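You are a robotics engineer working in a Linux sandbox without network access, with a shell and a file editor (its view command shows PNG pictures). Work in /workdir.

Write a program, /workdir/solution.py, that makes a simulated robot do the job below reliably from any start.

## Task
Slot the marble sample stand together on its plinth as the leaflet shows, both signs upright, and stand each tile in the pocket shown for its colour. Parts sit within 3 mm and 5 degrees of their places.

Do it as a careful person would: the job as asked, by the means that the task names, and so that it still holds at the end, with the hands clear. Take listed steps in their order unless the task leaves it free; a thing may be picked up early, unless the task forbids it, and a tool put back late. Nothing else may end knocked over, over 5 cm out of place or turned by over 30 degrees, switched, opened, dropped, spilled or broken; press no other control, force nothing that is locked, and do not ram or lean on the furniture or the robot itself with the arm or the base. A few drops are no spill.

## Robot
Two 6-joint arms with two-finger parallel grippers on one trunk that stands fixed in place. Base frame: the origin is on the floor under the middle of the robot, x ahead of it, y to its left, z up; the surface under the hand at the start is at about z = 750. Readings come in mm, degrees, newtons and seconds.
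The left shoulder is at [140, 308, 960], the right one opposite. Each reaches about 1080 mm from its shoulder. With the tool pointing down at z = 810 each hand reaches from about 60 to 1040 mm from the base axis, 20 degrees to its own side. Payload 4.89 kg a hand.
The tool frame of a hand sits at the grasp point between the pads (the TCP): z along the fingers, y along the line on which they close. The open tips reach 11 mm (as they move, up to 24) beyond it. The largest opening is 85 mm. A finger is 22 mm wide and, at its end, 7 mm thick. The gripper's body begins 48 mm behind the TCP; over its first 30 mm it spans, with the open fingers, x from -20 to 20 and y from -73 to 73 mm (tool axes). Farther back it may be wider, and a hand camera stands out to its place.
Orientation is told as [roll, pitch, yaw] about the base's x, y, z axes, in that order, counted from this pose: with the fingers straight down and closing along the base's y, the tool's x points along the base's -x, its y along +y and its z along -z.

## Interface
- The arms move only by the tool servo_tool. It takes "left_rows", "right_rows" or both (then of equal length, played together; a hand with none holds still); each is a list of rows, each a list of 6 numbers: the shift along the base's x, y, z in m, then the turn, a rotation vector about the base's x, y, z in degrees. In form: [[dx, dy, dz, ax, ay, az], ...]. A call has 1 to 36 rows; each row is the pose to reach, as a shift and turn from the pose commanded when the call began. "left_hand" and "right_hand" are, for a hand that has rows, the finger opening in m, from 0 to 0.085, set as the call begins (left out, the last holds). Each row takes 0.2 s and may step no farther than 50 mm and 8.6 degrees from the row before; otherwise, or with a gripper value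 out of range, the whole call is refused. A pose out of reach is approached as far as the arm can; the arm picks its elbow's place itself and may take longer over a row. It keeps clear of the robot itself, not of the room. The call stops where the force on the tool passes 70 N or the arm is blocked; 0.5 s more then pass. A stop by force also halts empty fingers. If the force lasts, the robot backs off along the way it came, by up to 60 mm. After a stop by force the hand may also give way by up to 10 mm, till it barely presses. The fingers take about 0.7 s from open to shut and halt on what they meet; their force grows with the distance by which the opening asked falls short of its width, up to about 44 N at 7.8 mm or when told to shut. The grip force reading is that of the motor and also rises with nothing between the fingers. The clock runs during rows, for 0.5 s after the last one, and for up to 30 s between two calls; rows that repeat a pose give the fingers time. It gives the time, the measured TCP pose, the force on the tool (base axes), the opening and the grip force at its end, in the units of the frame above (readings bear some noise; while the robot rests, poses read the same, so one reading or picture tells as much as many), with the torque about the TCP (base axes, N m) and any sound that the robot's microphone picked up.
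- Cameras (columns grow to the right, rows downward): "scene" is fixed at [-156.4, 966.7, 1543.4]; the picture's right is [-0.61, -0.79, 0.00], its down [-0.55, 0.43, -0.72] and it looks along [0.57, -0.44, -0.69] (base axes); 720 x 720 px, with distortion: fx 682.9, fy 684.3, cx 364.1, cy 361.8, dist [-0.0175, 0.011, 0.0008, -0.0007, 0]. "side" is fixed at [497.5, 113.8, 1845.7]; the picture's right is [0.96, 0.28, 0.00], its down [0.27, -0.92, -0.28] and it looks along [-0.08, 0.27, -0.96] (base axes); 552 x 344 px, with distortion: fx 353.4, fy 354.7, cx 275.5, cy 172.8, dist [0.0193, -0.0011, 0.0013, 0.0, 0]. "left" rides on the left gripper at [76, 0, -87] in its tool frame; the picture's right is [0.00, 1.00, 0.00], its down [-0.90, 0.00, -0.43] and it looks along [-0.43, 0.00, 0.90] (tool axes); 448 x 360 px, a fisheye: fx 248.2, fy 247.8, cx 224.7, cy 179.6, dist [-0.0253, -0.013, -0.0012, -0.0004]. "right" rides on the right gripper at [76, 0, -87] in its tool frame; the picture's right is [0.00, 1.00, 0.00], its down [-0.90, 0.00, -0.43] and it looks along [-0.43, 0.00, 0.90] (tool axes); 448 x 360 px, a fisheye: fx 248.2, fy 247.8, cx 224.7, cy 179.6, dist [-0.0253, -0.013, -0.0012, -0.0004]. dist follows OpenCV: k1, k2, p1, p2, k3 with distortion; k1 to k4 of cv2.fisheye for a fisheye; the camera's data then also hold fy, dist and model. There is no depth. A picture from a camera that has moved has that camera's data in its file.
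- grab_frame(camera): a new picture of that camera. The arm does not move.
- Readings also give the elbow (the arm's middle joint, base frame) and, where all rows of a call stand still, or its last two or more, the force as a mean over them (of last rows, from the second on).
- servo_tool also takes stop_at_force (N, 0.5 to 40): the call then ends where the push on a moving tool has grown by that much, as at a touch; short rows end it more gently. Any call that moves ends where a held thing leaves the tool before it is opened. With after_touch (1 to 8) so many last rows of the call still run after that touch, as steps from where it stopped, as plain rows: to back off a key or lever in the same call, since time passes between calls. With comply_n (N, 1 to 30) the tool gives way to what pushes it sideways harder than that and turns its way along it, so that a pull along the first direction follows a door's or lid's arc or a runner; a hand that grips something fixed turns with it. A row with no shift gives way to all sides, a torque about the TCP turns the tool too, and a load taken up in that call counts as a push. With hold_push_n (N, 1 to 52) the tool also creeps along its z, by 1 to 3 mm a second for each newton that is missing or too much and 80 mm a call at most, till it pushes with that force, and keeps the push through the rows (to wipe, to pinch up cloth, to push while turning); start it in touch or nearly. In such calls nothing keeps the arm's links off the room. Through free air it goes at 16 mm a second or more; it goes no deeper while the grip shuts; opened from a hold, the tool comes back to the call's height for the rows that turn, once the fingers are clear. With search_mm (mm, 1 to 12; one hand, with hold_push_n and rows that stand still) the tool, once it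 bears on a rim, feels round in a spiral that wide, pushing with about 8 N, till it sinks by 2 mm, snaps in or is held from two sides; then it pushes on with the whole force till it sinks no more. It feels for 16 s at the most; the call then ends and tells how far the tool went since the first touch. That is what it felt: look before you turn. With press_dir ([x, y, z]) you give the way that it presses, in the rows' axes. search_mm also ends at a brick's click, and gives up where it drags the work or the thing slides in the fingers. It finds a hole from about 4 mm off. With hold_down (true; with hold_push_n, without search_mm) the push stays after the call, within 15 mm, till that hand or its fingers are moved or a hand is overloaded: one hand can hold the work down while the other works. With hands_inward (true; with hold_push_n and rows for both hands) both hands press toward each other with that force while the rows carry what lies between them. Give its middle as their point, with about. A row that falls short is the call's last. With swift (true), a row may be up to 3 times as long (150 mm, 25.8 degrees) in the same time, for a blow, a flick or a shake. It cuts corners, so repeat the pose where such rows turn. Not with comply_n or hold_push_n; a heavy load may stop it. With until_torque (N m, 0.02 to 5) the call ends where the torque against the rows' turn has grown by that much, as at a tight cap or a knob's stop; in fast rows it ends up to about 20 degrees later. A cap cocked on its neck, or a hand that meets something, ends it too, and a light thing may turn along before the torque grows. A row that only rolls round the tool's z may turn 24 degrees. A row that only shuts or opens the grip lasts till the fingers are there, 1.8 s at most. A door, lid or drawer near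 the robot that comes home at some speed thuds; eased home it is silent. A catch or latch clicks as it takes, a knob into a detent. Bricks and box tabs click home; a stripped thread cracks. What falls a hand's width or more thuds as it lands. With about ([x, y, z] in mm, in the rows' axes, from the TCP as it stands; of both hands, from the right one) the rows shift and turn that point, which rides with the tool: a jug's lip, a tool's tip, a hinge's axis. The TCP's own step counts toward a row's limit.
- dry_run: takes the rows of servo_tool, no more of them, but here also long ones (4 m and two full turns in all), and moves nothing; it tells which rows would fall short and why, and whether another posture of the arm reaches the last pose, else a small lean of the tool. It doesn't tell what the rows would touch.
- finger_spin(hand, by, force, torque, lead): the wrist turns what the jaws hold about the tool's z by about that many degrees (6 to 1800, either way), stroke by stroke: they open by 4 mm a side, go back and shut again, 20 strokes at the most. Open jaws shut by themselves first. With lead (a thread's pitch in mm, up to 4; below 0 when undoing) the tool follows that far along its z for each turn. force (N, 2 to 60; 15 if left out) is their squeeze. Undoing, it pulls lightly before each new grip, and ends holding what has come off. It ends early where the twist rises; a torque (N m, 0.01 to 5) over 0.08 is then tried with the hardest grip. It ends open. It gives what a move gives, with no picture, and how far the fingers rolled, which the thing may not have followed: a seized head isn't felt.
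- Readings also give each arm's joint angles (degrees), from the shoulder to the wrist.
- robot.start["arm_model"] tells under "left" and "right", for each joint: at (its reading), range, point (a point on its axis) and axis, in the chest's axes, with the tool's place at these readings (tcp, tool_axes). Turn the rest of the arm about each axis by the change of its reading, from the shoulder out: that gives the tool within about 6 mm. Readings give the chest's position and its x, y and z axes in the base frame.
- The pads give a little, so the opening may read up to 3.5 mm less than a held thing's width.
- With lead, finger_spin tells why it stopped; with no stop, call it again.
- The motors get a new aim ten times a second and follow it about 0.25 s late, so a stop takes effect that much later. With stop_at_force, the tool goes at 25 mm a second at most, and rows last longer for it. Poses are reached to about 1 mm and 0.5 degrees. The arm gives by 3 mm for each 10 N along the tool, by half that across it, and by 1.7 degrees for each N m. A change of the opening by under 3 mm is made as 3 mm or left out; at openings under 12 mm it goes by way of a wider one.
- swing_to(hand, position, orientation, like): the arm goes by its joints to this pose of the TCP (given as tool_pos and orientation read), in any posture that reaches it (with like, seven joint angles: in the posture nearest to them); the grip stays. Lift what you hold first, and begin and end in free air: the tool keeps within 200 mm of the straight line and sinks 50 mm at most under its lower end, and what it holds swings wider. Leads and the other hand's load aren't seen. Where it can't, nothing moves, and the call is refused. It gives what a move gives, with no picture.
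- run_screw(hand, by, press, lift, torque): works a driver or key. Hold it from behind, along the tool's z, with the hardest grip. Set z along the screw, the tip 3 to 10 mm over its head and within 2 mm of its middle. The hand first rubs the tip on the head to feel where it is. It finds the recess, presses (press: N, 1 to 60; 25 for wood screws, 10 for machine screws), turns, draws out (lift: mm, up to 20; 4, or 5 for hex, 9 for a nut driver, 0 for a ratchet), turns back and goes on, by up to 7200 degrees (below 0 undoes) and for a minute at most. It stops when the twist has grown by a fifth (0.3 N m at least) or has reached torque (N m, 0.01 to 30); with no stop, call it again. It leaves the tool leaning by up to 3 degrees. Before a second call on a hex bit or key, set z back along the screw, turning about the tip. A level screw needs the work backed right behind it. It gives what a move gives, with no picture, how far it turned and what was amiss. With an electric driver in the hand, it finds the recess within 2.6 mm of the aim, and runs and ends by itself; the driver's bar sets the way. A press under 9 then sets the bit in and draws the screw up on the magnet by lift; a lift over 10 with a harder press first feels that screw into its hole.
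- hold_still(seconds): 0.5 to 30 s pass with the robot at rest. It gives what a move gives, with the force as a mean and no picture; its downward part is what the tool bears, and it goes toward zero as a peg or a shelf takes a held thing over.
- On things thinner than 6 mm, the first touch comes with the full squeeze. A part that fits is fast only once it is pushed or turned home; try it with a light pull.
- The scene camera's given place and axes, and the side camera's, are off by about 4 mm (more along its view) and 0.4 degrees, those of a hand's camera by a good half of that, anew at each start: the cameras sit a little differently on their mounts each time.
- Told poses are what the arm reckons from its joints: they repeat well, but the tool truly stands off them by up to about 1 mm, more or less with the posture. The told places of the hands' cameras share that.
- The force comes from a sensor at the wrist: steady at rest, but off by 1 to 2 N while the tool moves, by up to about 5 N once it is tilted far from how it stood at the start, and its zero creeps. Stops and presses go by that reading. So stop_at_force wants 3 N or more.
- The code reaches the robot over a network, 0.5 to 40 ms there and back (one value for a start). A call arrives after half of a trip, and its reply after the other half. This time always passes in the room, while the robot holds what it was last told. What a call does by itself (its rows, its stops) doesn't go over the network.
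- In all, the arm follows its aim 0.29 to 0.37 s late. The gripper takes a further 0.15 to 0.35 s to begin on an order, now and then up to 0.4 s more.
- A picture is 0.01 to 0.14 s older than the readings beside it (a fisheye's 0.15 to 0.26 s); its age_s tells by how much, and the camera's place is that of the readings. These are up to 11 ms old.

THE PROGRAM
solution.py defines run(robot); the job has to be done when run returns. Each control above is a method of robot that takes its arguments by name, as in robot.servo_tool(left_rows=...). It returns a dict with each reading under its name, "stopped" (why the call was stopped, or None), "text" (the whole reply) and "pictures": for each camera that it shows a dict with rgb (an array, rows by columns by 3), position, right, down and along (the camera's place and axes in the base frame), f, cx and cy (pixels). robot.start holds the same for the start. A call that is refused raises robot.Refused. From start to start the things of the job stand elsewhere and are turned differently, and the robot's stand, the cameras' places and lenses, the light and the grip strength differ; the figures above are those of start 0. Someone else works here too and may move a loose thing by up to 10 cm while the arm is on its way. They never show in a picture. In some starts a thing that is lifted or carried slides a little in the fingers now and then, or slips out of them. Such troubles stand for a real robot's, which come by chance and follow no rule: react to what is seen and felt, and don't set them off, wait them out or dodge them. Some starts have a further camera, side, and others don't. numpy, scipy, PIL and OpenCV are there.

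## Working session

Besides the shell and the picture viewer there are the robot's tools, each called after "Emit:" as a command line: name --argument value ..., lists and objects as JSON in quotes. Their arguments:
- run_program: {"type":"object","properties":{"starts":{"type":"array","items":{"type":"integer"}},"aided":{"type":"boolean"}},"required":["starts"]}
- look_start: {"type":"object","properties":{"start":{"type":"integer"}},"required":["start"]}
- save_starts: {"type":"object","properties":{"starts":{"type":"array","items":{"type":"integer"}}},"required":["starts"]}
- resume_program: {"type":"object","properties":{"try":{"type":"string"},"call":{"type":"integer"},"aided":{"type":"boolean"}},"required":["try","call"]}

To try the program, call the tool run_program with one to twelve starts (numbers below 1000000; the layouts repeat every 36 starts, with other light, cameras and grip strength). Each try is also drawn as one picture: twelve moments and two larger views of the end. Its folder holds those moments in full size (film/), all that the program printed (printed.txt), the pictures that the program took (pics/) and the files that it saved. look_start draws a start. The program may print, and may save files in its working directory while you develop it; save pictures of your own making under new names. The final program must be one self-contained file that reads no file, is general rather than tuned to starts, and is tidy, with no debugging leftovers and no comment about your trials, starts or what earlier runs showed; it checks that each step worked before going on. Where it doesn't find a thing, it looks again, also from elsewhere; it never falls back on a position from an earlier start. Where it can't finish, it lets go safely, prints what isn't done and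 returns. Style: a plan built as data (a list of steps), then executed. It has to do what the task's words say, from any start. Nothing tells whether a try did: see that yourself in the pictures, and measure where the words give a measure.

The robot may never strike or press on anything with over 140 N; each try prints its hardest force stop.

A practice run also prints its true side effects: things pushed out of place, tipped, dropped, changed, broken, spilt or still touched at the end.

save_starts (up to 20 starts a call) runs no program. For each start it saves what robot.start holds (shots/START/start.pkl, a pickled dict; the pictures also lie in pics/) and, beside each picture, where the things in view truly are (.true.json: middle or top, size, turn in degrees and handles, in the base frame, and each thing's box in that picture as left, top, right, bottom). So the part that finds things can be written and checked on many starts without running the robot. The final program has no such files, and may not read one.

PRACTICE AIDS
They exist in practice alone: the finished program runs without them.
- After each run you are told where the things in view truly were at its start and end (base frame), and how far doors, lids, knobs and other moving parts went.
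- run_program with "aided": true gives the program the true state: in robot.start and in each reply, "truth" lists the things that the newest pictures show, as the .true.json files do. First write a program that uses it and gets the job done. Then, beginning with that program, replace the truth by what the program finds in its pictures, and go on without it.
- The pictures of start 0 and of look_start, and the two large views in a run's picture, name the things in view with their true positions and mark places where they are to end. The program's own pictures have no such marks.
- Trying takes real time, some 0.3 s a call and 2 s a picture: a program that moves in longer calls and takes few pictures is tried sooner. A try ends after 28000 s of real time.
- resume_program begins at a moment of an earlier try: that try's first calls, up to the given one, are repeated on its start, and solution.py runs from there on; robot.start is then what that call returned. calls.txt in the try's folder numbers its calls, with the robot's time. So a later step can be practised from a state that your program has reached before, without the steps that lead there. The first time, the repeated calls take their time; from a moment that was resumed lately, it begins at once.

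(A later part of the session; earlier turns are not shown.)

```bash
cd /workdir && cat src/b_parts.py src/c_arm.py
```

```text
# ---------------------------------------------------------------- the kit
# Every part has its origin in the middle of its foot: x to the right, y to the back, z up.

TABLE_Z = 750.0
PLAY = 1.2
PLINTH_TOP, SIDE_SLOT, PLATE_SLOT, POCKET, NOTCH = 20.0, 12.0, 10.0, 15.0, 8.0
TRAY_TOP, TRAY_SLOT = 12.0, 8.0
SIDE_X, SIDE_Y, PLATE_Y = 108.0, 5.75, -64.75
SEATS = [(-44.0, 22.0), (-8.0, 46.0), (28.0, 70.0)]
FORK = (53.5, 136.0)
POCKETS_X = (-66.0, 0.0, 66.0)
CHART_SCALE, LEAFLET_LEAN = 0.465, 60.0


def standing(size, x=0.0, y=0.0, z=0.0):
    return box(size, (x, y, z + size[2] / 2))


def notches():
    return [standing((10 + PLAY, 30, NOTCH), x) for x in (-SIDE_X, SIDE_X)]


def chart_shape():
    """The leaflet's view from above, as a flat relief."""
    rows = [y + SIDE_Y for y, _ in SEATS]
    solids = [standing((260, 146.5, 0.4))] + [standing((244, 22, 0.8), 0, y) for y in rows]
    cuts = [standing((55, 13, 1), x, y, 0.4) for y in rows for x in POCKETS_X]
    return Shape(CHART_SCALE * np.array(solids), CHART_SCALE * np.array(cuts))


@dataclass(eq=False)
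class Kind:
    """What is known of a part: its shape, colour, half turns that leave it the same, and where to hold it."""
    shape: Shape
    colour: tuple
    flips: tuple = ()
    holds: tuple = ()
    stance: tuple = (0, 0, 0)
    backing: tuple = ()

    @cached_property
    def symmetries(self):
        middle = frame(self.shape.centre)
        return [np.eye(4)] + [middle @ frame(rotation=turn(180 * axis)) @ inverse(middle) for axis in self.flips]

    @cached_property
    def rests(self):
        """The part's poses on a level surface at the origin, the upright one first."""
        poses = []
        for vector in (self.stance, 90 * X, -90 * X, 180 * X, 90 * Y, -90 * Y):
            rotation = turn(vector)
            if not any(np.allclose((rotation @ s[:3, :3])[2], p[2, :3]) for s in self.symmetries for p in poses):
                middle = rotation @ self.shape.centre
                poses.append(frame((-middle[0], -middle[1], -(self.shape.corners @ rotation[2]).min()), rotation))
        return poses


PLINTH = Kind(
    Shape([standing((260, 146.5, PLINTH_TOP))],
          [standing((10 + PLAY, 125 + PLAY, SIDE_SLOT), x, SIDE_Y, PLINTH_TOP - SIDE_SLOT) for x in (-SIDE_X, SIDE_X)]
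          + [standing((90 + PLAY, 5 + PLAY, PLATE_SLOT), 0, PLATE_Y, PLINTH_TOP - PLATE_SLOT)]),
    colour=(82, 86, 80))
PLATE = Kind(
    Shape([standing((90, 5, 26))], step=2), colour=(105, 72, 18), flips=(Z,),
    holds=[(Y, [(x, 0, z) for x in (-30, -15, 0, 15, 30) for z in (9, 13, 17)]),
           (Z, [(x, y, 13) for x in (-25, 0, 25) for y in (-8, -2, 2, 8)])])
SIDE = Kind(
    Shape([span((-5, 5), (front, 62.5), (0, top)) for front, top in ((-62.5, 30), (-26, 54), (10, 78), (44.5, 150))],
          [standing((12, 22 + PLAY, 150), 0, y, z) for y, z in SEATS] + [standing((12, 6 + PLAY, 50), 0, *FORK)]),
    colour=(55, 33, 19),
    holds=[(X, [(0, 26, 50), (0, 14, 52), (0, 0, 30), (0, -10, 28), (0, 45, 55), (0, 45, 35),
                (0, 53.5, 120), (0, 53.5, 100), (0, 57, 120), (0, 50, 120), (0, 57, 90), (0, 50, 90)]),
           (Y, [(x, 53.5, z) for x in (-3, 3, -8, 8) for z in (95, 120)])])
RAIL = Kind(
    Shape([standing((244, 22, 25))],
          [standing((54 + PLAY, 12 + PLAY, POCKET), x, 0, 25 - POCKET) for x in POCKETS_X] + notches()),
    colour=(150, 118, 70), flips=(Z,),
    holds=[(Y, [(x, 0, z) for x in (-85, -60, -30, 0, 30, 60, 85) for z in (8, 12.5, 17)]),
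           (Z, [(x, y, 12.5) for x in (-60, -33, 33, 60) for y in (-3, 0, 3)])])
HEADER = Kind(
    Shape([standing((244, 6, 50))], notches()), colour=(30, 44, 27), flips=(Z,),
    holds=[(Y, [(x, 0, z) for x in (-85, -60, -35, 0, 35, 60, 85) for z in (18, 25, 32)]),
           (Z, [(x, y, 25) for x in (-60, -30, 30, 60) for y in (-8, -2, 2, 8)])])
TILE_SHAPE = Shape([standing((54, 12, 60))], step=2)
TILE_HOLDS = [(X, [(0, y, z) for y in (-3, 0, 3) for z in (12, 15, 24, 30, 36, 45, 48)]),
              (Y, [(0, 0, z) for z in (20, 30, 40)])]
TILES = {name: Kind(TILE_SHAPE, colour, (X, Y, Z), TILE_HOLDS) for name, colour in {
    'white': (175, 155, 132), 'pink': (185, 120, 105), 'yellow': (160, 120, 22),
    'red': (112, 32, 22), 'green': (38, 88, 48), 'blue': (46, 72, 100),
    'orange': (165, 78, 18), 'purple': (78, 46, 76), 'black': (38, 35, 26)}.items()}
TRAY = Kind(Shape([standing((260, 296, TRAY_TOP))], step=6), colour=(125, 92, 50), flips=(Z,))
LEAFLET = Kind(chart_shape(), colour=(90, 72, 48), stance=LEAFLET_LEAN * X,
               backing=[span((-315, 108), (-46, 253), (-4, -1))])


@dataclass(eq=False)
class Thing:
    """A body with its pose, told from its parent: the plinth, a hand, or nothing for the base frame."""
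    name: str
    kind: Kind = None
    local: np.ndarray = None
    parent: object = None

    @property
    def known(self):
        return self.local is not None

    @property
    def pose(self):
        return self.local if self.parent is None else self.parent.pose @ self.local

    @property
    def centre(self):
        return apply(self.pose, self.kind.shape.centre)

    @property
    def heights(self):
        return apply(self.pose, self.kind.shape.corners)[:, 2]

    @property
    def solids(self):
        return blocks([*self.kind.shape.boxes, *self.kind.backing], self.pose)

    def put(self, pose, parent=None):
        self.parent, self.local = parent, pose if parent is None else inverse(parent.pose) @ pose
# ---------------------------------------------------------------- the arms

UPPER_ARM, FOREARM, WRIST_OFFSET, WRIST_LINK, HAND_LENGTH = 425.0, 392.0, 134.0, 100.0, 242.0
LONGEST_SPAN, WIDEST_ROLL, FULL_OPENING = 804.0, 171.0, 85.0
TOOL_DOWN = np.diag([-1.0, 1.0, -1.0])
CAMERA_MOUNT = frame((76, 0, -87), turn(-25.5 * Y) @ turn(90 * Z))


def tip_reach(opening):
    """How far the finger tips stand beyond the TCP."""
    return np.sqrt(57.5 ** 2 - (opening / 2 - 5.7) ** 2) - 33


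@cache
def gripper(opening, caution=1.0):
    """The hand as oriented boxes in the tool frame, its camera last; caution scales the room kept round them."""
    inner, tip = opening / 2, tip_reach(opening)
    solids = []
    for sign in (-1, 1):
        def finger(x, near, far, back, front, margin):
            return blocks([span((-x, x), sorted((sign * (inner + near), sign * (inner + far))),
                                (tip - back, tip - front))], margin=margin * caution)[0]

        def link(start, end, width, thickness, margin):
            return beam((0, sign * start[0], start[1]), (0, sign * end[0], end[1]),
                        width + 2 * margin * caution, thickness + 2 * margin * caution, X)

        solids += [finger(11, 0, 7.5, 37.5, 0, 0.9), finger(7.5, 7.5, 13.5, 42, 5, 0.9),
                   link((inner + 9, tip - 7.5), (inner + 27.5, tip - 49.5), 15, 10, 0.9),
                   link((inner + 8, tip - 40), (14, -60), 39, 14, 1.5),
                   link((inner + 24, tip - 44), (60 + inner / 8, -76), 28, 16, 2)]
    body = [span((-20, 20), (-35, 35), (-78, -48)), span((-20, 20), (-73, 73), (-90, -64)),
            span((-32, 32), (-55, 55), (-105, -78)), span((-57, -32), (-20, 20), (-122, -82)),
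            span((-42, 42), (-42, 42), (-300, -100)), span((38, 100), (-18, 18), (-135, -100)),
            span((70, 100), (-18, 18), (-120, -80))]
    return np.vstack([solids, blocks(body, margin=4 * caution)])


def line(start, end, step=45.0, angle=8.0):
    """Rows along the straight way between two poses, without the first."""
    distance, rotation = gap(start, end)
    count = int(max(1, np.ceil(distance / step), np.ceil(rotation / angle)))
    return [blend(start, end, k / count) for k in range(1, count + 1)]


def swing(start, end, long_way):
    """Rows between two poses that tilt the tool directly and roll it one way round or the other."""
    axis = np.cross(start[:3, 2], end[:3, 2])
    tilt = unit(axis) * np.degrees(np.arctan2(np.linalg.norm(axis), start[:3, 2] @ end[:3, 2]))
    roll = turn_of((turn(tilt) @ start[:3, :3]).T @ end[:3, :3])[2]
    roll -= np.copysign(360, roll) * long_way
    shift = end[:3, 3] - start[:3, 3]
    count = int(max(1, np.ceil(np.linalg.norm(shift) / 42), np.ceil(np.hypot(np.linalg.norm(tilt), roll) / 7.2)))
    shares = np.arange(1, count + 1)[:, None] / count
    return list(frame(start[:3, 3] + shares * shift, turn(shares * tilt) @ start[:3, :3] @ turn(shares * roll * Z)))


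class Arm:
    """One arm: its kinematics, its latest readings and the pose last commanded (aim)."""

    def __init__(self, robot, name):
        self.robot, self.name = robot, name
        self.base = np.add(robot.start['arm_model'][name]['point'][0], robot.start['chest position'])
        self.outward = 1 if name == 'left' else -1
        self.camera = Thing('camera', local=CAMERA_MOUNT, parent=self)
        self.calibrated = False
        self.read(robot.start)
        self.aim = self.pose

    def read(self, reply):
        def reading(key):
            return np.array(reply[f'{self.name}_{key}'], float)

        rotation = Rotation.from_euler('xyz', reading('orientation'), degrees=True).as_matrix() @ TOOL_DOWN
        self.pose = frame(reading('tool_pos'), rotation)
        self.force, self.moment = reading('contact_force'), reading('moment')
        self.opening = float(np.clip(reading('grip_width'), 0, FULL_OPENING))

    def posture(self, poses):
        """Inverse kinematics with the elbow up, for one tool pose or many."""
        way = poses[..., :3, 2]
        wrist = poses[..., :3, 3] - HAND_LENGTH * way - self.base
        radius = np.maximum(np.hypot(wrist[..., 0], wrist[..., 1]), WRIST_OFFSET)
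        azimuth = np.arctan2(wrist[..., 1], wrist[..., 0]) + self.outward * np.arcsin(WRIST_OFFSET / radius)
        out = np.stack([np.cos(azimuth), np.sin(azimuth), 0 * azimuth], axis=-1)
        across = np.cross(Z, out)
        link = unit(np.cross(way, across))
        knuckle = wrist - WRIST_LINK * link
        ahead, up = dot(knuckle, out), knuckle[..., 2]
        stretch = np.hypot(ahead, up)
        opened = np.arccos(np.clip((UPPER_ARM ** 2 + stretch ** 2 - FOREARM ** 2) / (2 * UPPER_ARM * stretch), -1, 1))
        shoulder = np.arctan2(ahead, up) - opened
        elbow = UPPER_ARM * (np.sin(shoulder)[..., None] * out + np.cos(shoulder)[..., None] * Z)
        forearm = np.arctan2(ahead - dot(elbow, out), up - elbow[..., 2])
        return dict(out=out, across=across, link=link, knuckle=knuckle, elbow=elbow, stretch=stretch, ahead=ahead,
                    bend=np.degrees(forearm - np.arctan2(-link[..., 2], dot(link, out))),
                    lean=np.degrees(np.arcsin(np.clip(dot(way, across), -1, 1))),
                    roll=np.degrees(np.arctan2(dot(np.cross(link, poses[..., :3, 0]), way),
                                               -dot(link, poses[..., :3, 0]))))

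    def slack(self, poses):
        """How far the poses are from the arm's limits, roughly in degrees; below zero they are out of reach."""
        p = self.posture(poses)
        return np.min([(LONGEST_SPAN - p['stretch']) / 3, (p['stretch'] - 170) / 3, (p['ahead'] - 90) / 3,
                       WIDEST_ROLL - np.abs(p['roll']), 62 - np.abs(p['lean']), p['bend'] + 10, 215 - p['bend']], axis=0)

    def within_reach(self, poses):
        """The poses, drawn in toward the shoulder where the arm is too short for them."""
        for _ in range(3):
            p = self.posture(poses)
            farthest = np.sqrt(np.maximum((LONGEST_SPAN - 1) ** 2 - p['knuckle'][..., 2] ** 2, 0))
            poses = shifted(poses, -np.maximum(p['ahead'] - farthest, 0)[..., None] * p['out'])
        return poses

    def links(self, poses, margin=8.0):
        """The elbow's half of the upper arm, the forearm and the two wrist housings as oriented boxes."""
        p = self.posture(poses)
        across, link, elbow, knuckle = p['across'], p['link'], self.base + p['elbow'], self.base + p['knuckle']
        aside, past = -self.outward * WRIST_OFFSET * across, 55 * unit(p['elbow'])
        parts = [((self.base + elbow) / 2 + aside, elbow + aside + past, 120, across), (elbow, knuckle - aside, 86, across),
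                 (knuckle - 1.4 * aside, knuckle, 80, link), (knuckle - 55 * link, knuckle + WRIST_LINK * link, 80, across)]
        return np.stack([beam(a, b, size + 2 * margin, size + 2 * margin, side) for a, b, size, side in parts], axis=-3)

    def solids(self, poses, hand):
        return np.concatenate([moved(hand, poses), self.links(poses)], axis=-3)

    def play(self, poses, opening=None, rest=0, **options):
        """Goes through the poses, one a row, and rests for so many rows; tells why it was stopped, if it was."""
        poses = list(poses) or [self.aim]
        poses += [poses[-1]] * rest
        if opening is not None:
            options[f'{self.name}_hand'] = float(np.clip(opening, 0, FULL_OPENING)) / 1000
        while poses:
            count = next((k for k, pose in enumerate(poses[:36]) if gap(self.aim, pose)[1] > 100), 36)
            rows = np.array([[*(pose[:3, 3] - self.aim[:3, 3]).round(1) / 1000,
                              *turn_of(pose[:3, :3] @ self.aim[:3, :3].T).round(2)] for pose in poses[:count]])
            poses = poses[count:]
            reply = self.robot.servo_tool(**{f'{self.name}_rows': rows.tolist()}, **options)
            options.pop(f'{self.name}_hand', None)
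            self.read(reply)
            self.aim = frame(self.aim[:3, 3] + 1000 * rows[-1, :3], turn(rows[-1, 3:]) @ self.aim[:3, :3])
            if reply['stopped']:
                self.aim = self.pose
                return reply['stopped']
        return None

    def settle(self):
        """In free air, draws the tracked aim toward what is measured, so that errors don't pile up."""
        distance, angle = gap(self.aim, self.pose)
        self.aim = blend(self.aim, self.pose, 0.2 if distance < 1.5 and angle < 0.8 else 1.0)
```

```bash
cd /workdir && cat src/d_vision.py src/e_world.py
```

```text
# ---------------------------------------------------------------- vision

BINS = 8


class View:
    """A picture with its lens and, for a hand's camera, the pose and shape of the hand."""

    def __init__(self, picture, arm=None):
        self.rgb = picture['rgb'].astype(np.float32)
        self.focal = np.array([picture['f'], picture.get('fy', picture['f'])], np.float32)
        self.middle = np.array([picture['cx'], picture['cy']], np.float32)
        self.distortion = [float(k) for k in picture.get('dist', [0] * 5)]
        self.fisheye = picture.get('model') == 'fisheye'
        if arm:
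            self.tool, self.camera = arm.pose, arm.camera
            self.fingers = moved(gripper(round(arm.opening + 1.5), 0)[:-2], arm.pose)
        else:
            axes = Rotation.from_matrix(np.transpose([picture[k] for k in ('right', 'down', 'along')])).as_matrix()
            self.tool, self.camera = frame(picture['position'], axes), Thing('camera', local=np.eye(4))
            self.fingers = np.zeros((0, 5, 3))

    @property
    def pose(self):
        return self.tool @ self.camera.local

    @property
    def eye(self):
        return self.pose[:3, 3]

    def bent(self, angle):
        a, k = angle * angle, self.distortion
        return angle * (1 + a * (k[0] + a * (k[1] + a * (k[2] + a * k[3]))))

    def distorted(self, x, y):
        r, k = x * x + y * y, self.distortion
        scale = 1 + r * (k[0] + r * (k[1] + r * k[4]))
        return (x * scale + 2 * k[2] * x * y + k[3] * (r + 2 * x * x),
                y * scale + 2 * k[3] * x * y + k[2] * (r + 2 * y * y))

    def project(self, points):
        pose = self.pose.astype(points.dtype)
        x, y, z = (pose[:3, :3].T @ (points.reshape(-1, 3) - pose[:3, 3]).T)
        if self.fisheye:
            radius = np.sqrt(x * x + y * y) + 1e-6
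            scale = self.bent(np.minimum(np.arctan2(radius, z), 1.4)) / radius
            x, y = x * scale, y * scale
        else:
            z = np.maximum(z, 0.4 * np.hypot(x, y) + 1e-6)
            x, y = self.distorted(x / z, y / z)
        return (np.stack([x, y], axis=-1) * self.focal + self.middle).reshape(points.shape[:-1] + (2,))

    def rays(self, pixels):
        seen = (pixels - self.middle) / self.focal
        if self.fisheye:
            radius = angle = np.linalg.norm(seen, axis=1) + 1e-9
            for _ in range(6):
                angle = np.minimum(angle + radius - self.bent(angle), 1.4)
            rays = np.column_stack([seen * (np.sin(angle) / radius)[:, None], np.cos(angle)])
        else:
            flat = seen
            for _ in range(6):
                flat = flat + seen - np.column_stack(self.distorted(*flat.T))
            rays = unit(np.column_stack([flat, np.ones(len(flat))]))
        return rays @ self.pose[:3, :3].T

    def framed(self, pixels, border=5):
        height, width = self.rgb.shape[:2]
        u, v = pixels[..., 0], pixels[..., 1]
        inside = (u > border) & (u < width - 1 - border) & (v > border) & (v < height - 1 - border)
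        if self.fisheye:
            inside &= np.hypot(u - self.middle[0], v - self.middle[1]) < 0.98 * self.focal[0] - border
        return inside

    def colours(self, pixels):
        spots = pixels.reshape(-1, 1 if pixels.ndim == 2 else pixels.shape[-2], 2).astype(np.float32)
        return cv2.remap(self.rgb, spots, None, cv2.INTER_CUBIC).reshape(pixels.shape[:-1] + (3,))

    @cached_property
    def usable(self):
        """The pixels that show the room and not the hand."""
        height, width = self.rgb.shape[:2]
        pixels = np.stack(np.meshgrid(np.arange(0, width, 4) + 1.5, np.arange(0, height, 4) + 1.5), axis=-1)
        free = self.framed(pixels, 1)
        if len(self.fingers):
            free &= ~hidden(self.fingers, self.eye, self.eye + 300 * self.rays(pixels.reshape(-1, 2))).reshape(free.shape)
        free = cv2.resize(free.astype(np.uint8), (width, height), interpolation=cv2.INTER_NEAREST)
        return cv2.erode(free, np.ones((5, 5), np.uint8)) > 0

    @cached_property
    def edges(self):
        """For each pixel, how much of an edge it is (0 to 1) and the angle of the edge's normal."""
        smooth = cv2.GaussianBlur(self.rgb, (0, 0), 0.7)
        gx, gy = (cv2.Sobel(smooth, cv2.CV_32F, *order, scale=1 / 8) for order in ((1, 0), (0, 1)))
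        double, mixed, power = (cv2.GaussianBlur(m, (0, 0), 0.7) for m in
                                (dot(gx, gx) - dot(gy, gy), 2 * dot(gx, gy), dot(gx, gx) + dot(gy, gy)))
        angle = np.arctan2(mixed, double) / 2
        slope = np.sqrt(dot(gx, gx) + dot(gy, gy))
        u, v = np.meshgrid(*(np.arange(n, dtype=np.float32) for n in slope.shape[::-1]))
        crest = np.all([slope >= 0.97 * cv2.remap(slope, u + k * np.cos(angle), v + k * np.sin(angle), cv2.INTER_LINEAR)
                        for k in (-1, 1)], axis=0)
        straight = np.hypot(double, mixed) / (power + 1e-3)
        strength = np.clip((slope - 2) / (3 + 0.08 * smooth.mean(axis=2)), 0, 1) * straight * crest * self.usable
        return strength.astype(np.float32), angle

    @cached_property
    def responses(self):
        """How well an edge of each direction is matched at each pixel: coarse, middling and fine."""
        strength, angle = self.edges
        layers = np.stack([strength * np.maximum(np.cos(2 * (angle - np.pi * k / BINS)), 0) ** 2
                           for k in range(BINS)], axis=-1).astype(np.float32)
        levels = []
        for fade, steps in ((0.85, 5), (0.75, 3), (0.55, 2)):
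            spread = layers
            for k in range(steps):
                kernel = cv2.getStructuringElement(cv2.MORPH_RECT if k % 2 else cv2.MORPH_CROSS, (3, 3))
                spread = np.maximum(spread, fade * cv2.dilate(spread, kernel))
            levels.append((255 * cv2.GaussianBlur(spread, (0, 0), 0.6)).astype(np.uint8))
        return levels


def likeness(pixels, colour):
    """How well the pixels match a colour under any likely light, from 0 to 1."""
    colour = np.array(colour, np.float32)
    gain = np.clip(pixels @ colour / (colour @ colour), 0.42, 1.9)[..., None]
    error = pixels - gain * colour
    return np.exp(-0.5 * dot(error, error) / (4 + 0.085 * gain[..., 0] * np.linalg.norm(colour)) ** 2)


class Finder:
    """Scores and improves guesses (x, y, z, yaw) at where a part rests in one attitude."""

    def __init__(self, kind, rest, views, heights, random):
        self.rest, self.views, self.heights, self.random = rest, views, heights, random
        shape, rotation = kind.shape, rest[:3, :3]
        points, normals = apply(rest, shape.points), shape.normals @ rotation.T
        skin, skin_normals = apply(rest, shape.skin), shape.skin_normals @ rotation.T
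        lowest = points[:, 2].min() + min(0.3 * np.ptp(points[:, 2]), TRAY_SLOT + 1)
        solids = blocks(shape.boxes, rest)
        eyes = [apply(rest, shape.centre) + 400 * turn(a * Z) @ (0.6, 0, 0.8) for a in range(0, 360, 45)]

        def choose(spots, count):
            shown = np.mean([~hidden(solids, eye, spots) for eye in eyes], axis=0)
            good = np.flatnonzero((shown > 0.3) & (spots[:, 2] > lowest))
            return good[np.linspace(0, len(good) - 1, min(count, len(good))).astype(int)]

        edge, face = choose(points, 64), choose(skin, 32)
        self.points, self.tangents, self.normals = points[edge], (shape.tangents @ rotation.T)[edge], normals[edge]
        self.skin, self.skin_normals = skin[face], skin_normals[face]
        self.likeness = [likeness(cv2.GaussianBlur(view.rgb, (0, 0), 0.6), kind.colour) for view in views]

    def pose(self, guess):
        return frame(guess[:3], turn(guess[3] * Z)) @ self.rest

    def seeds(self, count, around, radius):
        """Guesses that lay a level edge of the part on an edge of its colour in a picture."""
        guesses = []
        for view, match in zip(self.views, self.likeness):
            strength, angle = view.edges
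            weight = strength * cv2.dilate(match, np.ones((5, 5), np.uint8)) ** 2
            v, u = np.nonzero(weight > 0.1)
            pixels = np.column_stack([u, v]).astype(float)
            along = np.column_stack([-np.sin(angle[v, u]), np.cos(angle[v, u])])
            rays, beside = view.rays(pixels), view.rays(pixels + along)
            rays, beside = (r / np.maximum(-r[:, 2:], 1e-3) for r in (rays, beside))
            ground = view.eye + rays * (view.eye[2] - self.heights[0] - self.points[:, 2].mean())
            weight = weight[v, u] * (np.linalg.norm(ground[:, :2] - around[:2], axis=1) < radius + np.abs(self.points).max())
            if weight.sum() < 3:
                continue
            number = int(min(count, 60 * weight.sum()))
            i = self.random.choice(len(weight), number, p=weight / weight.sum())
            j = self.random.choice(np.flatnonzero(np.abs(self.tangents[:, 2]) < 0.01), number)
            z, way = self.random.choice(self.heights, number), beside[i] - rays[i]
            yaw = (np.arctan2(way[:, 1], way[:, 0]) - np.arctan2(self.tangents[j, 1], self.tangents[j, 0])
                   + np.pi * self.random.integers(2, size=number))
            spot = view.eye + rays[i] * (view.eye[2] - z - self.points[j, 2])[:, None]
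            spot -= np.einsum('nij,nj->ni', turn(np.degrees(yaw)[:, None] * Z), self.points[j])
            found = np.column_stack([spot, np.degrees(yaw)])
            found = found[np.linalg.norm(found[:, :2] - around[:2], axis=1) < radius]
            guesses.append(found[np.argsort(-self.score(found, 0, [view]))[:400]])
        return np.vstack(guesses) if guesses else np.zeros((0, 4))

    def score(self, guesses, level, only=None):
        """The share of the part's edges and faces that the pictures bear out."""
        guesses = guesses.astype(np.float32)
        rotations = turn(guesses[:, 3:] * Z).astype(np.float32)
        sums = np.zeros((4, len(guesses)))

        def placed(points):
            return np.tensordot(rotations, points.astype(np.float32), (2, 1)).transpose(0, 2, 1) + guesses[:, None, :3]

        points, ahead, skin = placed(self.points), placed(self.points + self.tangents), placed(self.skin)
        for view, match in zip(self.views, self.likeness):
            if only and view not in only:
                continue
            eye = np.einsum('nji,nj->ni', rotations, view.eye - guesses[:, :3])
            size = np.array(match.shape[::-1]) - 1

            def look_up(pixels, facing):
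                u, v = np.moveaxis(np.clip(pixels + 0.5, 0, size).astype(np.int32), -1, 0)
                return v, u, facing & view.usable[v, u] & (u > 0) & (v > 0) & (u < size[0]) & (v < size[1])

            pixels = view.project(points)
            way = view.project(ahead) - pixels
            distance = np.linalg.norm(eye, axis=1)[:, None]
            fronts = [eye @ n.T - dot(n, self.points) > 0.02 * distance for n in self.normals.transpose(1, 0, 2)]
            v, u, seen = look_up(pixels, fronts[0] | fronts[1])
            direction = np.rint(np.arctan2(way[..., 0], -way[..., 1]) * (BINS / np.pi)).astype(np.int32) % BINS
            weight = seen * np.hypot(way[..., 0], way[..., 1]) * np.where(fronts[0] & fronts[1], 0.5, 1)
            sums[:2] += dot(weight, view.responses[level][v, u, direction]) / 255, weight.sum(axis=1)
            facing = (eye @ self.skin_normals.T - dot(self.skin_normals, self.skin)) / distance
            v, u, seen = look_up(view.project(skin), facing > 0.2)
            weight = seen * facing * view.focal[0] / distance
            sums[2:] += dot(weight, match[v, u]), weight.sum(axis=1)
        return sums[0] / (sums[1] + 0.08 * len(self.points)) * np.sqrt(sums[2] / (sums[3] + 0.02 * len(self.skin)))

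    def search(self, around, radius, count=6000):
        """The best few poses, with their scores."""
        guesses = self.seeds(count, around, radius)
        reach = np.abs(self.points[:, :2]).max()
        for level, keep, spread in ((0, 40, 6), (0, 24, 4), (1, 12, 3), (1, 8, 2), (2, 6, 1.2), (2, 6, 0.6)):
            if not len(guesses):
                return []
            guesses = self.distinct(guesses, self.score(guesses, level), keep, reach)
            for _ in range(2):
                steps = self.random.normal(size=(len(guesses), 30, 4)) * spread * (1, 1, 0.5, 57 / reach)
                steps *= self.random.random(steps.shape) < 0.6
                steps[:, 0] = 0
                tried = guesses[:, None] + steps
                tried[..., 2] = np.clip(tried[..., 2], min(self.heights) - 3, max(self.heights) + 3)
                best = self.score(tried.reshape(-1, 4), level).reshape(len(guesses), -1).argmax(axis=1)
                guesses = tried[np.arange(len(tried)), best]
        return [(score, self.pose(guess)) for score, guess in zip(self.score(guesses, 2), guesses)]

    @staticmethod
    def distinct(guesses, scores, keep, reach):
        guesses, kept = guesses[np.argsort(-scores)], []
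        while len(guesses) and len(kept) < keep:
            kept.append(guesses[0])
            apart = np.linalg.norm(guesses[:, :3] - guesses[0, :3], axis=1)
            guesses = guesses[apart + reach * np.abs(np.sin(np.radians(guesses[:, 3] - guesses[0, 3]) / 2)) > 8]
        return np.array(kept)


def nearest_edges(view, pixels, normals, radius):
    """For each pixel, the offset along its normal to the likeliest edge, and how clear that edge is (0 to 1)."""
    steps = np.arange(-radius - 1, radius + 1.01, 0.5)
    along = normals[:, ::-1] * (-1, 1)
    spots = pixels[:, None] + steps[:, None] * normals[:, None]
    profile = np.mean([view.colours(spots + side * along[:, None]) for side in (-1.2, 0, 1.2)], axis=0)
    slope = np.linalg.norm(profile[:, 2:] - profile[:, :-2], axis=2)
    peaks = (slope[:, 1:-1] >= slope[:, 2:]) & (slope[:, 1:-1] > slope[:, :-2])
    merit = peaks * np.sqrt(slope[:, 1:-1]) * np.exp(-(steps[2:-2] / radius) ** 2)
    rows, best = np.arange(len(pixels)), merit.argmax(axis=1) + 1
    a, b, c = (slope[rows, best + k] for k in (-1, 0, 1))
    offsets = steps[best + 1] + np.clip(0.25 * (a - c) / (a - 2 * b + c - 1e-9), -0.25, 0.25)
    return offsets, peaks.any(axis=1) * np.clip((b - 3) / (6 + 0.12 * profile.mean(axis=(1, 2))), 0, 1)


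def outline(view, things):
    """For each thing, its edge points that the picture shows apart from other edges."""
    solids = np.vstack([view.fingers] + [thing.solids for thing in things])
    owners = np.concatenate([np.full(len(thing.kind.shape.points), k) for k, thing in enumerate(things)])
    numbers = np.concatenate([np.arange(len(thing.kind.shape.points)) for thing in things])
    points = np.vstack([apply(thing.pose, thing.kind.shape.points) for thing in things])
    tangents = np.vstack([thing.kind.shape.tangents @ thing.pose[:3, :3].T for thing in things])
    pixels = view.project(points)
    ways = view.project(points + tangents) - pixels
    shown = np.flatnonzero(view.framed(pixels, 7) & (np.linalg.norm(ways, axis=1) > 0.15))
    shown = shown[~hidden(solids, view.eye, points[shown])]
    pairs = shown[cKDTree(pixels[shown]).query_pairs(4.0, output_type='ndarray')]
    i, j = np.vstack([pairs, pairs[:, ::-1]]).T
    ways, apart = unit(ways), pixels[j] - pixels[i]
    crowded = ((np.abs(apart[:, 0] * ways[i, 1] - apart[:, 1] * ways[i, 0]) < 2.0) & (np.abs(dot(ways[i], ways[j])) > 0.8)
               & (np.linalg.norm(np.cross(points[j] - points[i], tangents[i]), axis=1) > 1.0))
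    shown = np.setdiff1d(shown, i[crowded])
    return {thing: numbers[shown[owners[shown] == k]] for k, thing in enumerate(things)}


def refine(views, things, freedom, radii=(4, 3, 2, 1.5, 1.5)):
    """Moves the free things and cameras till the things' edges lie on those of the pictures.

    freedom gives for each how far it may be off: shifts and turns along the axes of its parent.
    Returns for each thing the share of its outline that is matched, and that outline's length in pixels.
    """
    free = list(freedom)
    stiffness = 1 / np.concatenate([freedom[body] for body in free]) ** 2
    total = np.zeros(6 * len(free))

    def pivot(body):
        return np.zeros(3) if body.kind and isinstance(body.parent, Arm) else body.local[:3, 3]

    for stage, radius in enumerate(radii):
        if stage in (0, len(radii) - 2):
            outlines = [outline(view, things) for view in views]
        slopes, offsets, clear, lengths, owners = [], [], [], [], []
        for view, shown in zip(views, outlines):
            for thing, chosen in shown.items():
                movers = [body for body in (thing, thing.parent, view.camera) if body in freedom]
                if not movers or len(chosen) < 3:
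                    continue
                points = apply(thing.pose, thing.kind.shape.points[chosen])
                pixels = view.project(points)
                flow = (view.project(points[:, None] + 0.1 * np.eye(3)) - pixels[:, None]) / 0.1
                ways = np.einsum('nk,nkj->nj', thing.kind.shape.tangents[chosen] @ thing.pose[:3, :3].T, flow)
                normals = unit(ways[:, ::-1] * (-1, 1))
                pull, slope = dot(flow, normals[:, None]), np.zeros((len(points), len(free), 6))
                for body in movers:
                    parent = view.tool if body is view.camera else body.parent.pose if body.parent else np.eye(4)
                    local = (-pull if body is view.camera else pull) @ parent[:3, :3]
                    lever = apply(inverse(parent), points) - pivot(body)
                    slope[:, free.index(body)] = np.hstack([local, np.radians(np.cross(lever, local))])
                offset, clarity = nearest_edges(view, pixels, normals, radius)
                for store, values in ((slopes, slope.reshape(len(points), -1)), (offsets, offset), (clear, clarity),
                                      (lengths, np.linalg.norm(ways, axis=1) * thing.kind.shape.step),
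                                      (owners, np.full(len(points), things.index(thing)))):
                    store.append(values)
        if not slopes:
            return {thing: (0.0, 0.0) for thing in things}
        slopes, offsets, clear, lengths, owners = map(np.concatenate, (slopes, offsets, clear, lengths, owners))
        step = np.zeros_like(total)
        for _ in range(6):
            weights = clear * np.minimum(lengths / 2, 2) / (1 + ((offsets - slopes @ step) / (radius / 4)) ** 2) ** 1.5
            step = np.linalg.solve((slopes.T * weights) @ slopes + np.diag(stiffness),
                                   (slopes.T * weights) @ offsets - stiffness * total)
        total += step
        for body, change in zip(free, step.reshape(-1, 6)):
            body.local = frame(pivot(body) + change[:3], turn(change[3:])) @ frame(-pivot(body)) @ body.local
    matched = lengths * np.minimum(2 * clear, 1) * np.exp(-((offsets - slopes @ step) / 0.8) ** 2)
    return {thing: (matched[owners == k].sum() / (lengths[owners == k].sum() + 1e-6), lengths[owners == k].sum())
            for k, thing in enumerate(things)}
# ---------------------------------------------------------------- the robot's picture of the table


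class Trouble(Exception):
    """A move that cannot be made or did not go as planned."""


class World:
    """The things as far as they are known, and safe ways for the arms among them."""

    def __init__(self, robot):
        self.robot, self.random = robot, np.random.default_rng(0)
        self.arms = [Arm(robot, 'left'), Arm(robot, 'right')]
        self.plinth, self.leaflet = Thing('plinth', PLINTH), Thing('leaflet', LEAFLET)
        self.trays = [Thing('tray', TRAY) for _ in range(2)]
        self.parts = ([Thing('brass plate', PLATE), Thing('header sign', HEADER)]
                      + [Thing('side', SIDE) for _ in range(2)] + [Thing('rail', RAIL) for _ in range(3)]
                      + [Thing(f'{colour} tile', kind) for colour, kind in TILES.items()])
        self.table, self.surveyed = TABLE_Z, False
        self.homes = {arm: self.home(arm) for arm in self.arms}

    @property
    def things(self):
        return [thing for thing in (self.plinth, self.leaflet, *self.trays, *self.parts) if thing.known]

    @property
    def loose(self):
        return [part for part in self.parts if part.known and part.parent is None]

    def held(self, arm):
        return next((part for part in self.parts if part.parent is arm), None)

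    def home(self, arm):
        """Where an arm waits: drawn in, high, and to its own side."""
        out = arm.posture(arm.pose)['out']
        rotation = turn(arm.outward * max(0, arm.outward * np.degrees(np.arctan2(out[1], out[0]))) * Z)
        return frame(arm.base + rotation @ (430, -arm.outward * WRIST_OFFSET, 130), rotation @ TOOL_DOWN)

    def slab(self, top):
        return blocks([span((-3000, 3000), (-3000, 3000), (0, top))])

    def obstacles(self, arm, without=None, parked=False):
        """Everything that this arm must keep off; parked takes the other arm to be at its home."""
        other = self.arms[1 - self.arms.index(arm)]
        floor = self.table + (0 if all(tray.known for tray in self.trays) else TRAY_TOP)
        return np.vstack([self.slab(floor if self.leaflet.known else self.table + 260),
                          other.solids(self.homes[other] if parked else other.pose, gripper(FULL_OPENING, 4))]
                         + [thing.solids for thing in self.things if thing is not without and thing.parent is not arm])

    def route(self, arm, goal, opening):
        """Rows up, across as low as is safe, and down to the goal; the way down is given apart."""
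        start, load, fixed = arm.aim, self.held(arm), self.obstacles(arm)
        hand = np.vstack([gripper(round(opening)), gripper(round(arm.opening))[:10]])
        if load:
            hand = np.vstack([hand, blocks(load.kind.shape.boxes, load.local)])
        top = max([self.table + (0 if self.surveyed else 160)] + [part.heights.max() for part in self.loose])
        far = np.linalg.norm(goal[:2, 3] - start[:2, 3]) > 40
        below = np.vstack([fixed, self.slab(min(top, self.table + 160))]) if far else fixed

        def free(poses, solids, room):
            sweeps = np.diff(poses[:, :3, 3], axis=0, append=poses[-1:, :3, 3])
            return clearance(arm.solids(poses, hand), solids, sweeps, room + 1).min() > room

        for level in np.arange(min(start[2, 3], goal[2, 3]), self.table + 520, 12):
            ends = [shifted(pose, max(level - pose[2, 3], 0) * Z) for pose in (start, goal)]
            up, down = (np.array([a] + line(a, b, 40)) for a, b in ((start, ends[0]), (ends[1], goal)))
            if not all(np.allclose(arm.within_reach(leg), leg) or free(arm.within_reach(leg), fixed, 0) for leg in (up, down)):
                continue
            for long_way in (False, True):
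                across = arm.within_reach(np.array([ends[0]] + swing(*ends, long_way)))
                roll = arm.posture(across)['roll']
                if (np.abs(np.diff(roll)).max() < 60 and arm.slack(across).min() > min(0, *arm.slack(across[[0, -1]])) - 1
                        and free(across, below, 10 if far or gap(*ends)[1] > 10 else 0)):
                    rows = [*arm.within_reach(up[1:]), *across[1:]], list(arm.within_reach(down[1:]))
                    return [[row for a, b in zip([first] + leg, leg) if sum(gap(a, b)) > 0.01 for row in line(a, b, 49, 8.4)]
                            for first, leg in zip((start, across[-1]), rows)]
        return None

    def park(self, arm):
        if gap(arm.aim, self.homes[arm])[0] > 20:
            way = self.route(arm, self.homes[arm], arm.opening)
            if way is None or arm.play(way[0] + way[1]):
                raise Trouble(f'the {arm.name} arm finds no way back')

    def travel(self, arm, goal, opening=None, stay_above=False):
        """Takes the hand to the goal, or to the safe height over it, with the other arm out of the way."""
        self.park(self.arms[1 - self.arms.index(arm)])
        way = self.route(arm, goal, arm.opening if opening is None else opening)
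        if way is None:
            raise Trouble('no free way')
        stopped = arm.play(way[0] + ([] if stay_above else way[1]), opening, rest=2)
        if stopped:
            raise Trouble(stopped)
        arm.settle()

    def look(self, arm):
        return View(self.robot.grab_frame(camera=arm.name)['pictures'][arm.name], arm)

    def viewpoints(self, arm, target, distance, sight=-Z, roll=None):
        """Poses from which the hand's camera sees the target, the best first, each with its cost."""
        tilts = [np.zeros(3)] + [tilt * turn(a * Z) @ X for tilt in (12, 24, 36, 48) for a in range(0, 360, 30)]
        rotations = (turn(tilts)[:, None] @ turn(np.arange(0, 360, 20)[:, None] * Z) @ TOOL_DOWN).reshape(-1, 3, 3)
        lines = rotations @ turn(-15 * Y) @ Z
        poses = frame(target - distance * lines - rotations @ CAMERA_MOUNT[:3, 3], rotations)
        rolls = arm.posture(poses)['roll']
        costs = angle_between(lines, sight) + 0.3 * angle_between(rotations[:, :, 2], -Z)
        costs += 0.08 * np.abs(rolls - arm.posture(arm.aim)['roll']) if roll is None else 0.5 * np.abs(rolls - roll)
        order = np.argsort(costs)
        order = order[arm.slack(poses[order]) > 4][:150]
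        fixed = np.vstack([self.obstacles(arm, parked=True), self.slab(self.table + (60 if self.surveyed else 160))])
        room = clearance(arm.solids(poses[order], gripper(FULL_OPENING)), fixed, limit=20) if len(order) else []
        return [(costs[k], poses[k]) for k, spare in zip(order, room) if spare > 15]

    def inspect(self, target, distance, arms=None, **wishes):
        """A picture of the target by the arm that is best placed for it, or None."""
        options = [(cost + 15 * (gap(arm.aim, self.homes[arm])[0] < 20) + 25 * (not arm.calibrated), arm, pose)
                   for arm in arms or self.arms for cost, pose in self.viewpoints(arm, target, distance, **wishes)[:3]]
        for _, arm, pose in sorted(options, key=lambda option: option[0]):
            try:
                self.travel(arm, pose, None if self.held(arm) else FULL_OPENING)
                return self.look(arm)
            except Trouble:
                continue
        return None
```

```bash
cd /workdir && cat lib.py mock.py dev_survey.py t1.py tr.py build.py
```

```text
import build,time,pickle,glob,sys,os
open('/tmp/sol_%d.py'%os.getpid(),'w').write(build.source())
exec(compile(build.source(),'/tmp/sol_%d.py'%os.getpid(),'exec'))
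from show import sheet
import tr
np.set_printoptions(precision=2,suppress=True,linewidth=200)
class FakeRobot:
    def __init__(s,st): s.start=st
def draw(im,view,kind,pose,sc=1,col=(0,255,0)):
    P=apply(pose,kind.shape.points); P=P[~hidden(blocks(kind.shape.boxes,pose),view.eye,P)]
    for q in (view.project(P)+.5)*sc-.5: cv2.circle(im,tuple(np.round(np.clip(q,-999,9999)*16).astype(int)),10,col,-1,cv2.LINE_AA,4)
def canvas(view,sc=1): return cv2.resize(np.clip(view.rgb,0,255).astype(np.uint8),None,fx=sc,fy=sc,interpolation=cv2.INTER_CUBIC)
def kind_of(name):
    for k,v in (('plinth',PLINTH),('side',SIDE),('rail',RAIL),('header',HEADER),('plate',PLATE)):
        if k in name: return v
    return TILES[name.split()[0]] if 'tile' in name else None
from lib import *
class Mock:
    """kinematic stand-in for the robot"""
    class Refused(Exception): pass
    def __init__(s,n):
        s.start=dict(tr.start(n)); s.start['truth']=tr.truth(n); s.t=0; s.calls=0; s.pics=0
        s.arms={h:Arm(FakeRobot(s.start),h) for h in('left','right')}; s.rep=dict(s.start)
    def servo_tool(s,**k):
        h='left' if 'left_rows' in k else 'right'; a=s.arms[h]; rows=np.array(k[h+'_rows']); assert 1<=len(rows)<=36
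        d=np.diff(np.vstack([np.zeros(6),rows]),axis=0)
        assert np.linalg.norm(d[:,:3],axis=1).max()<=.05,d
        R=Rotation.from_rotvec(np.vstack([np.zeros(3),rows[:,3:]]),degrees=True); assert np.degrees((R[1:]*R[:-1].inv()).magnitude()).max()<8.6
        s.worst=max(getattr(s,'worst',0),np.linalg.norm(d[:,3:],axis=1).max())
        P=frame(a.pose[:3,3]+1000*rows[:,:3],turn(rows[:,3:])@a.pose[:3,:3]); assert a.slack(P).min()>-2,a.slack(P)
        a.pose=P[-1]; s.t+=.2*len(rows)+.6; s.calls+=1
        s.rep[h+'_tool_pos']=a.pose[:3,3]; s.rep[h+'_orientation']=Rotation.from_matrix(a.pose[:3,:3]@TOOL_DOWN).as_euler('xyz',degrees=True)
        if h+'_hand' in k: s.rep[h+'_grip_width']=1000*k[h+'_hand']
        s.rep['stopped']=None; return dict(s.rep)
    def grab_frame(s,camera): s.pics+=1; return s.start
import pickle
def run(robot):
    w=World(robot); pics=[]
    look=w.look
    def look2(arm):
        p=robot.grab_frame(camera=arm.name)['pictures'][arm.name]; pics.append((arm.name,arm.pose,arm.opening,p,tag)); return View(p,arm)
    w.look=look2
    v=View(robot.start['pictures']['scene'])
    sc,T=max(Finder(PLINTH,PLINTH.rests[0],[v],[750.],w.random).search(np.array([500,200,0]),1000),key=lambda x:x[0])
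    w.plinth.put(T); c=w.plinth.centre
    tiles=np.array([t['centre'] for t in robot.start['truth'] if 'tile' in t['name']]) if 'truth' in robot.start else None
    near=sorted(w.arms,key=lambda a:np.linalg.norm(a.base-c))
    try:
        tag='over'; w.inspect(c,430,near[:1],roll=-30); w.inspect(c,430,near[:1],roll=50)
        tr={t['name']:np.array(t['centre']) for t in robot.start['truth']}
        a,b=tr['red marble tile'],tr['white marble tile']; ex=unit(b-a)*(1,1,0); ey=np.cross(Z,ex)
        # rough leaflet for the data run
        mid=(a+b)/2*(1,1,0)+750*Z
        w.leaflet.put(frame(c*(1,1,0)+750*Z+ey*160+ex*100+Z*13,np.array([ex,ey,Z]).T)@LEAFLET.rests[0])
        for arm in near:
            if np.linalg.norm((arm.base-c)[:2])>960: continue
            out=unit((c-arm.base)*(1,1,0)); side=np.cross(Z,out)
            tag='cal'
            for roll,s,d in ((80,side*.45,270),(0,out*.1,330),(-80,-side*.45,270)):
                w.inspect(c,d,[arm],sight=unit(s-Z),roll=roll)
            arm.calibrated=True
            if arm is near[0]:
                tag='leaf'; w.inspect(w.leaflet.centre,260,[arm],sight=unit(ey*.6-Z))
            for t,s in ((a,-1),(b,1)):
                p=t+s*ex*75-ey*80; p[2]=770
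                if min(w.arms,key=lambda q:np.linalg.norm(q.base-p)) is arm or np.linalg.norm((near[1].base-c)[:2])>960:
                    tag='tray'
                    for k in (-1,1): w.inspect(p+k*50*ey,310,[arm],sight=unit(k*.3*ey-Z))
    finally:
        pickle.dump((robot.start,pics),open('survey.pkl','wb'))
from lib import *
ims=[]
for s in range(int(sys.argv[1]),int(sys.argv[2])):
    st=tr.start(s); rb=FakeRobot(st); arms={h:Arm(rb,h) for h in('left','right')}
    for h,a in arms.items():
        p=a.posture(a.pose); j=st[h+'_joint angles']
        assert abs(p['bend']-j[4])<.6 and abs(abs(p['roll'])-abs(j[6]))<.6,(p,j)
    t=[t for t in tr.truth(s) if 'plinth' in t['name']][0]
    out=[]
    for cam in('scene','left','right'):
        t0=time.time()
        v=View(st['pictures'][cam],arms.get(cam))
        r=Finder(PLINTH,PLINTH.rests[0],[v],[750.],np.random.default_rng(0)).search(np.array([500,200,0]),1000)
        r.sort(key=lambda x:-x[0])
        if not r: out.append('none'); continue
        sc,T=r[0]; e=np.linalg.norm(T[:2,3]-t['centre'][:2]); dy=(turn_of(T)[2]-t['yaw']+180)%360-180
        out.append(f'{cam} {sc:.2f} e{e:4.0f} y{dy:5.0f} t{time.time()-t0:.1f}')
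        if cam=='scene':
            r2=Finder(LEAFLET,LEAFLET.rests[0],[v],[763.],np.random.default_rng(0)).search(T[:3,3],400); r2.sort(key=lambda x:-x[0])
            im=canvas(v); draw(im,v,PLINTH,T); draw(im,v,LEAFLET,r2[0][1],col=(255,0,255)); ims.append(im); out.append(f'leaf {r2[0][0]:.2f}')
    print(s,' | '.join(out))
sheet(ims[:12],4,'v/a.png',.68)
import json,glob,pickle,numpy as np
def truth(s):
    T={}
    for f in glob.glob(f'/workdir/shots/{s}/pics/*.true.json'):
        for t in json.load(open(f))['things']:
            T[(t['name'],tuple(t['centre']))]=t
    return [T[k] for k in sorted(T)]
def start(s): return pickle.load(open(f'/workdir/shots/{s}/start.pkl','rb'))
import glob,sys
def source(extra=(),upto='z'):
    fs=[f for f in sorted(glob.glob('/workdir/src/?_*.py')) if f.split('/')[-1][0]<=upto]+list(extra)
    return '\n\n'.join(open(f).read().rstrip()+'\n' for f in fs)
if __name__=='__main__':
    open('/workdir/solution.py','w').write(source(sys.argv[1:]))
```

```bash
cd /workdir && ls runs; cat runs/008_start11/calls.txt | cut -c1-220; cat runs/008_start11/printed.txt; cat show.py
```

```text
003_start17
004_start17
005_start17
006_start1
006_start17
007_start1
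007_start17
008_start0
008_start1
008_start11
008_start16
008_start2
008_start20
008_start27
008_start3
008_start30
008_start6
1 2.5 s servo_tool
2 3.5 s servo_tool
3 5.1 s servo_tool
4 6.8 s servo_tool
5 8.5 s servo_tool
6 10.2 s servo_tool
7 12.0 s servo_tool
8 13.7 s servo_tool
9 15.4 s servo_tool
10 17.2 s servo_tool
11 18.9 s servo_tool
12 20.9 s servo_tool
13 22.6 s servo_tool
14 24.4 s servo_tool
15 26.1 s servo_tool
16 27.8 s servo_tool
17 29.5 s servo_tool
18 31.2 s servo_tool
19 32.5 s servo_tool
20 33.5 s servo_tool
21 34.3 s servo_tool
22 36.0 s servo_tool
23 36.9 s servo_tool
24 37.8 s servo_tool
25 39.5 s servo_tool
26 43.1 s servo_tool
27 44.5 s servo_tool
28 44.5 s grab_frame
import pickle,sys,cv2,numpy as np
def sheet(ims,cols,path,scale=1,labels=None):
    ims=[cv2.resize(i,None,fx=scale,fy=scale,interpolation=cv2.INTER_CUBIC) if scale!=1 else i.copy() for i in ims]
    h=max(i.shape[0] for i in ims); w=max(i.shape[1] for i in ims)
    S=np.zeros((h*((len(ims)+cols-1)//cols),w*cols,3),np.uint8)
    for k,i in enumerate(ims):
        i=np.ascontiguousarray(i if i.ndim==3 else np.dstack([i]*3))
        if labels: cv2.putText(i,str(labels[k]),(4,14),0,0.5,(255,255,0),1)
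        S[h*(k//cols):h*(k//cols)+i.shape[0],w*(k%cols):w*(k%cols)+i.shape[1]]=i
    cv2.imwrite(path,S[...,::-1])
def grid(im,x0,y0,res,step=10,flipy=False,gain=1.0):
    im=np.ascontiguousarray(np.clip(im*gain,0,255).astype(np.uint8)); h,w=im.shape[:2]
    for x in np.arange(np.ceil(x0/step)*step,x0+w*res,step):
        u=int(round((x-x0)/res)); cv2.putText(im,str(int(x)),(u-8,10),0,.33,(0,255,255),1)
        for v in range(0,h):
            y=y0+(-v if flipy else v)*res
            if abs(y/step-round(y/step))<res/step/2: cv2.circle(im,(u,v),1,(0,255,255),-1)
    for v in range(0,h):
        y=y0+(-v if flipy else v)*res
        if abs(y/step-round(y/step))<res/step/2: cv2.putText(im,str(int(round(y))),(0,v+4),0,.33,(0,255,255),1)
    return im
```

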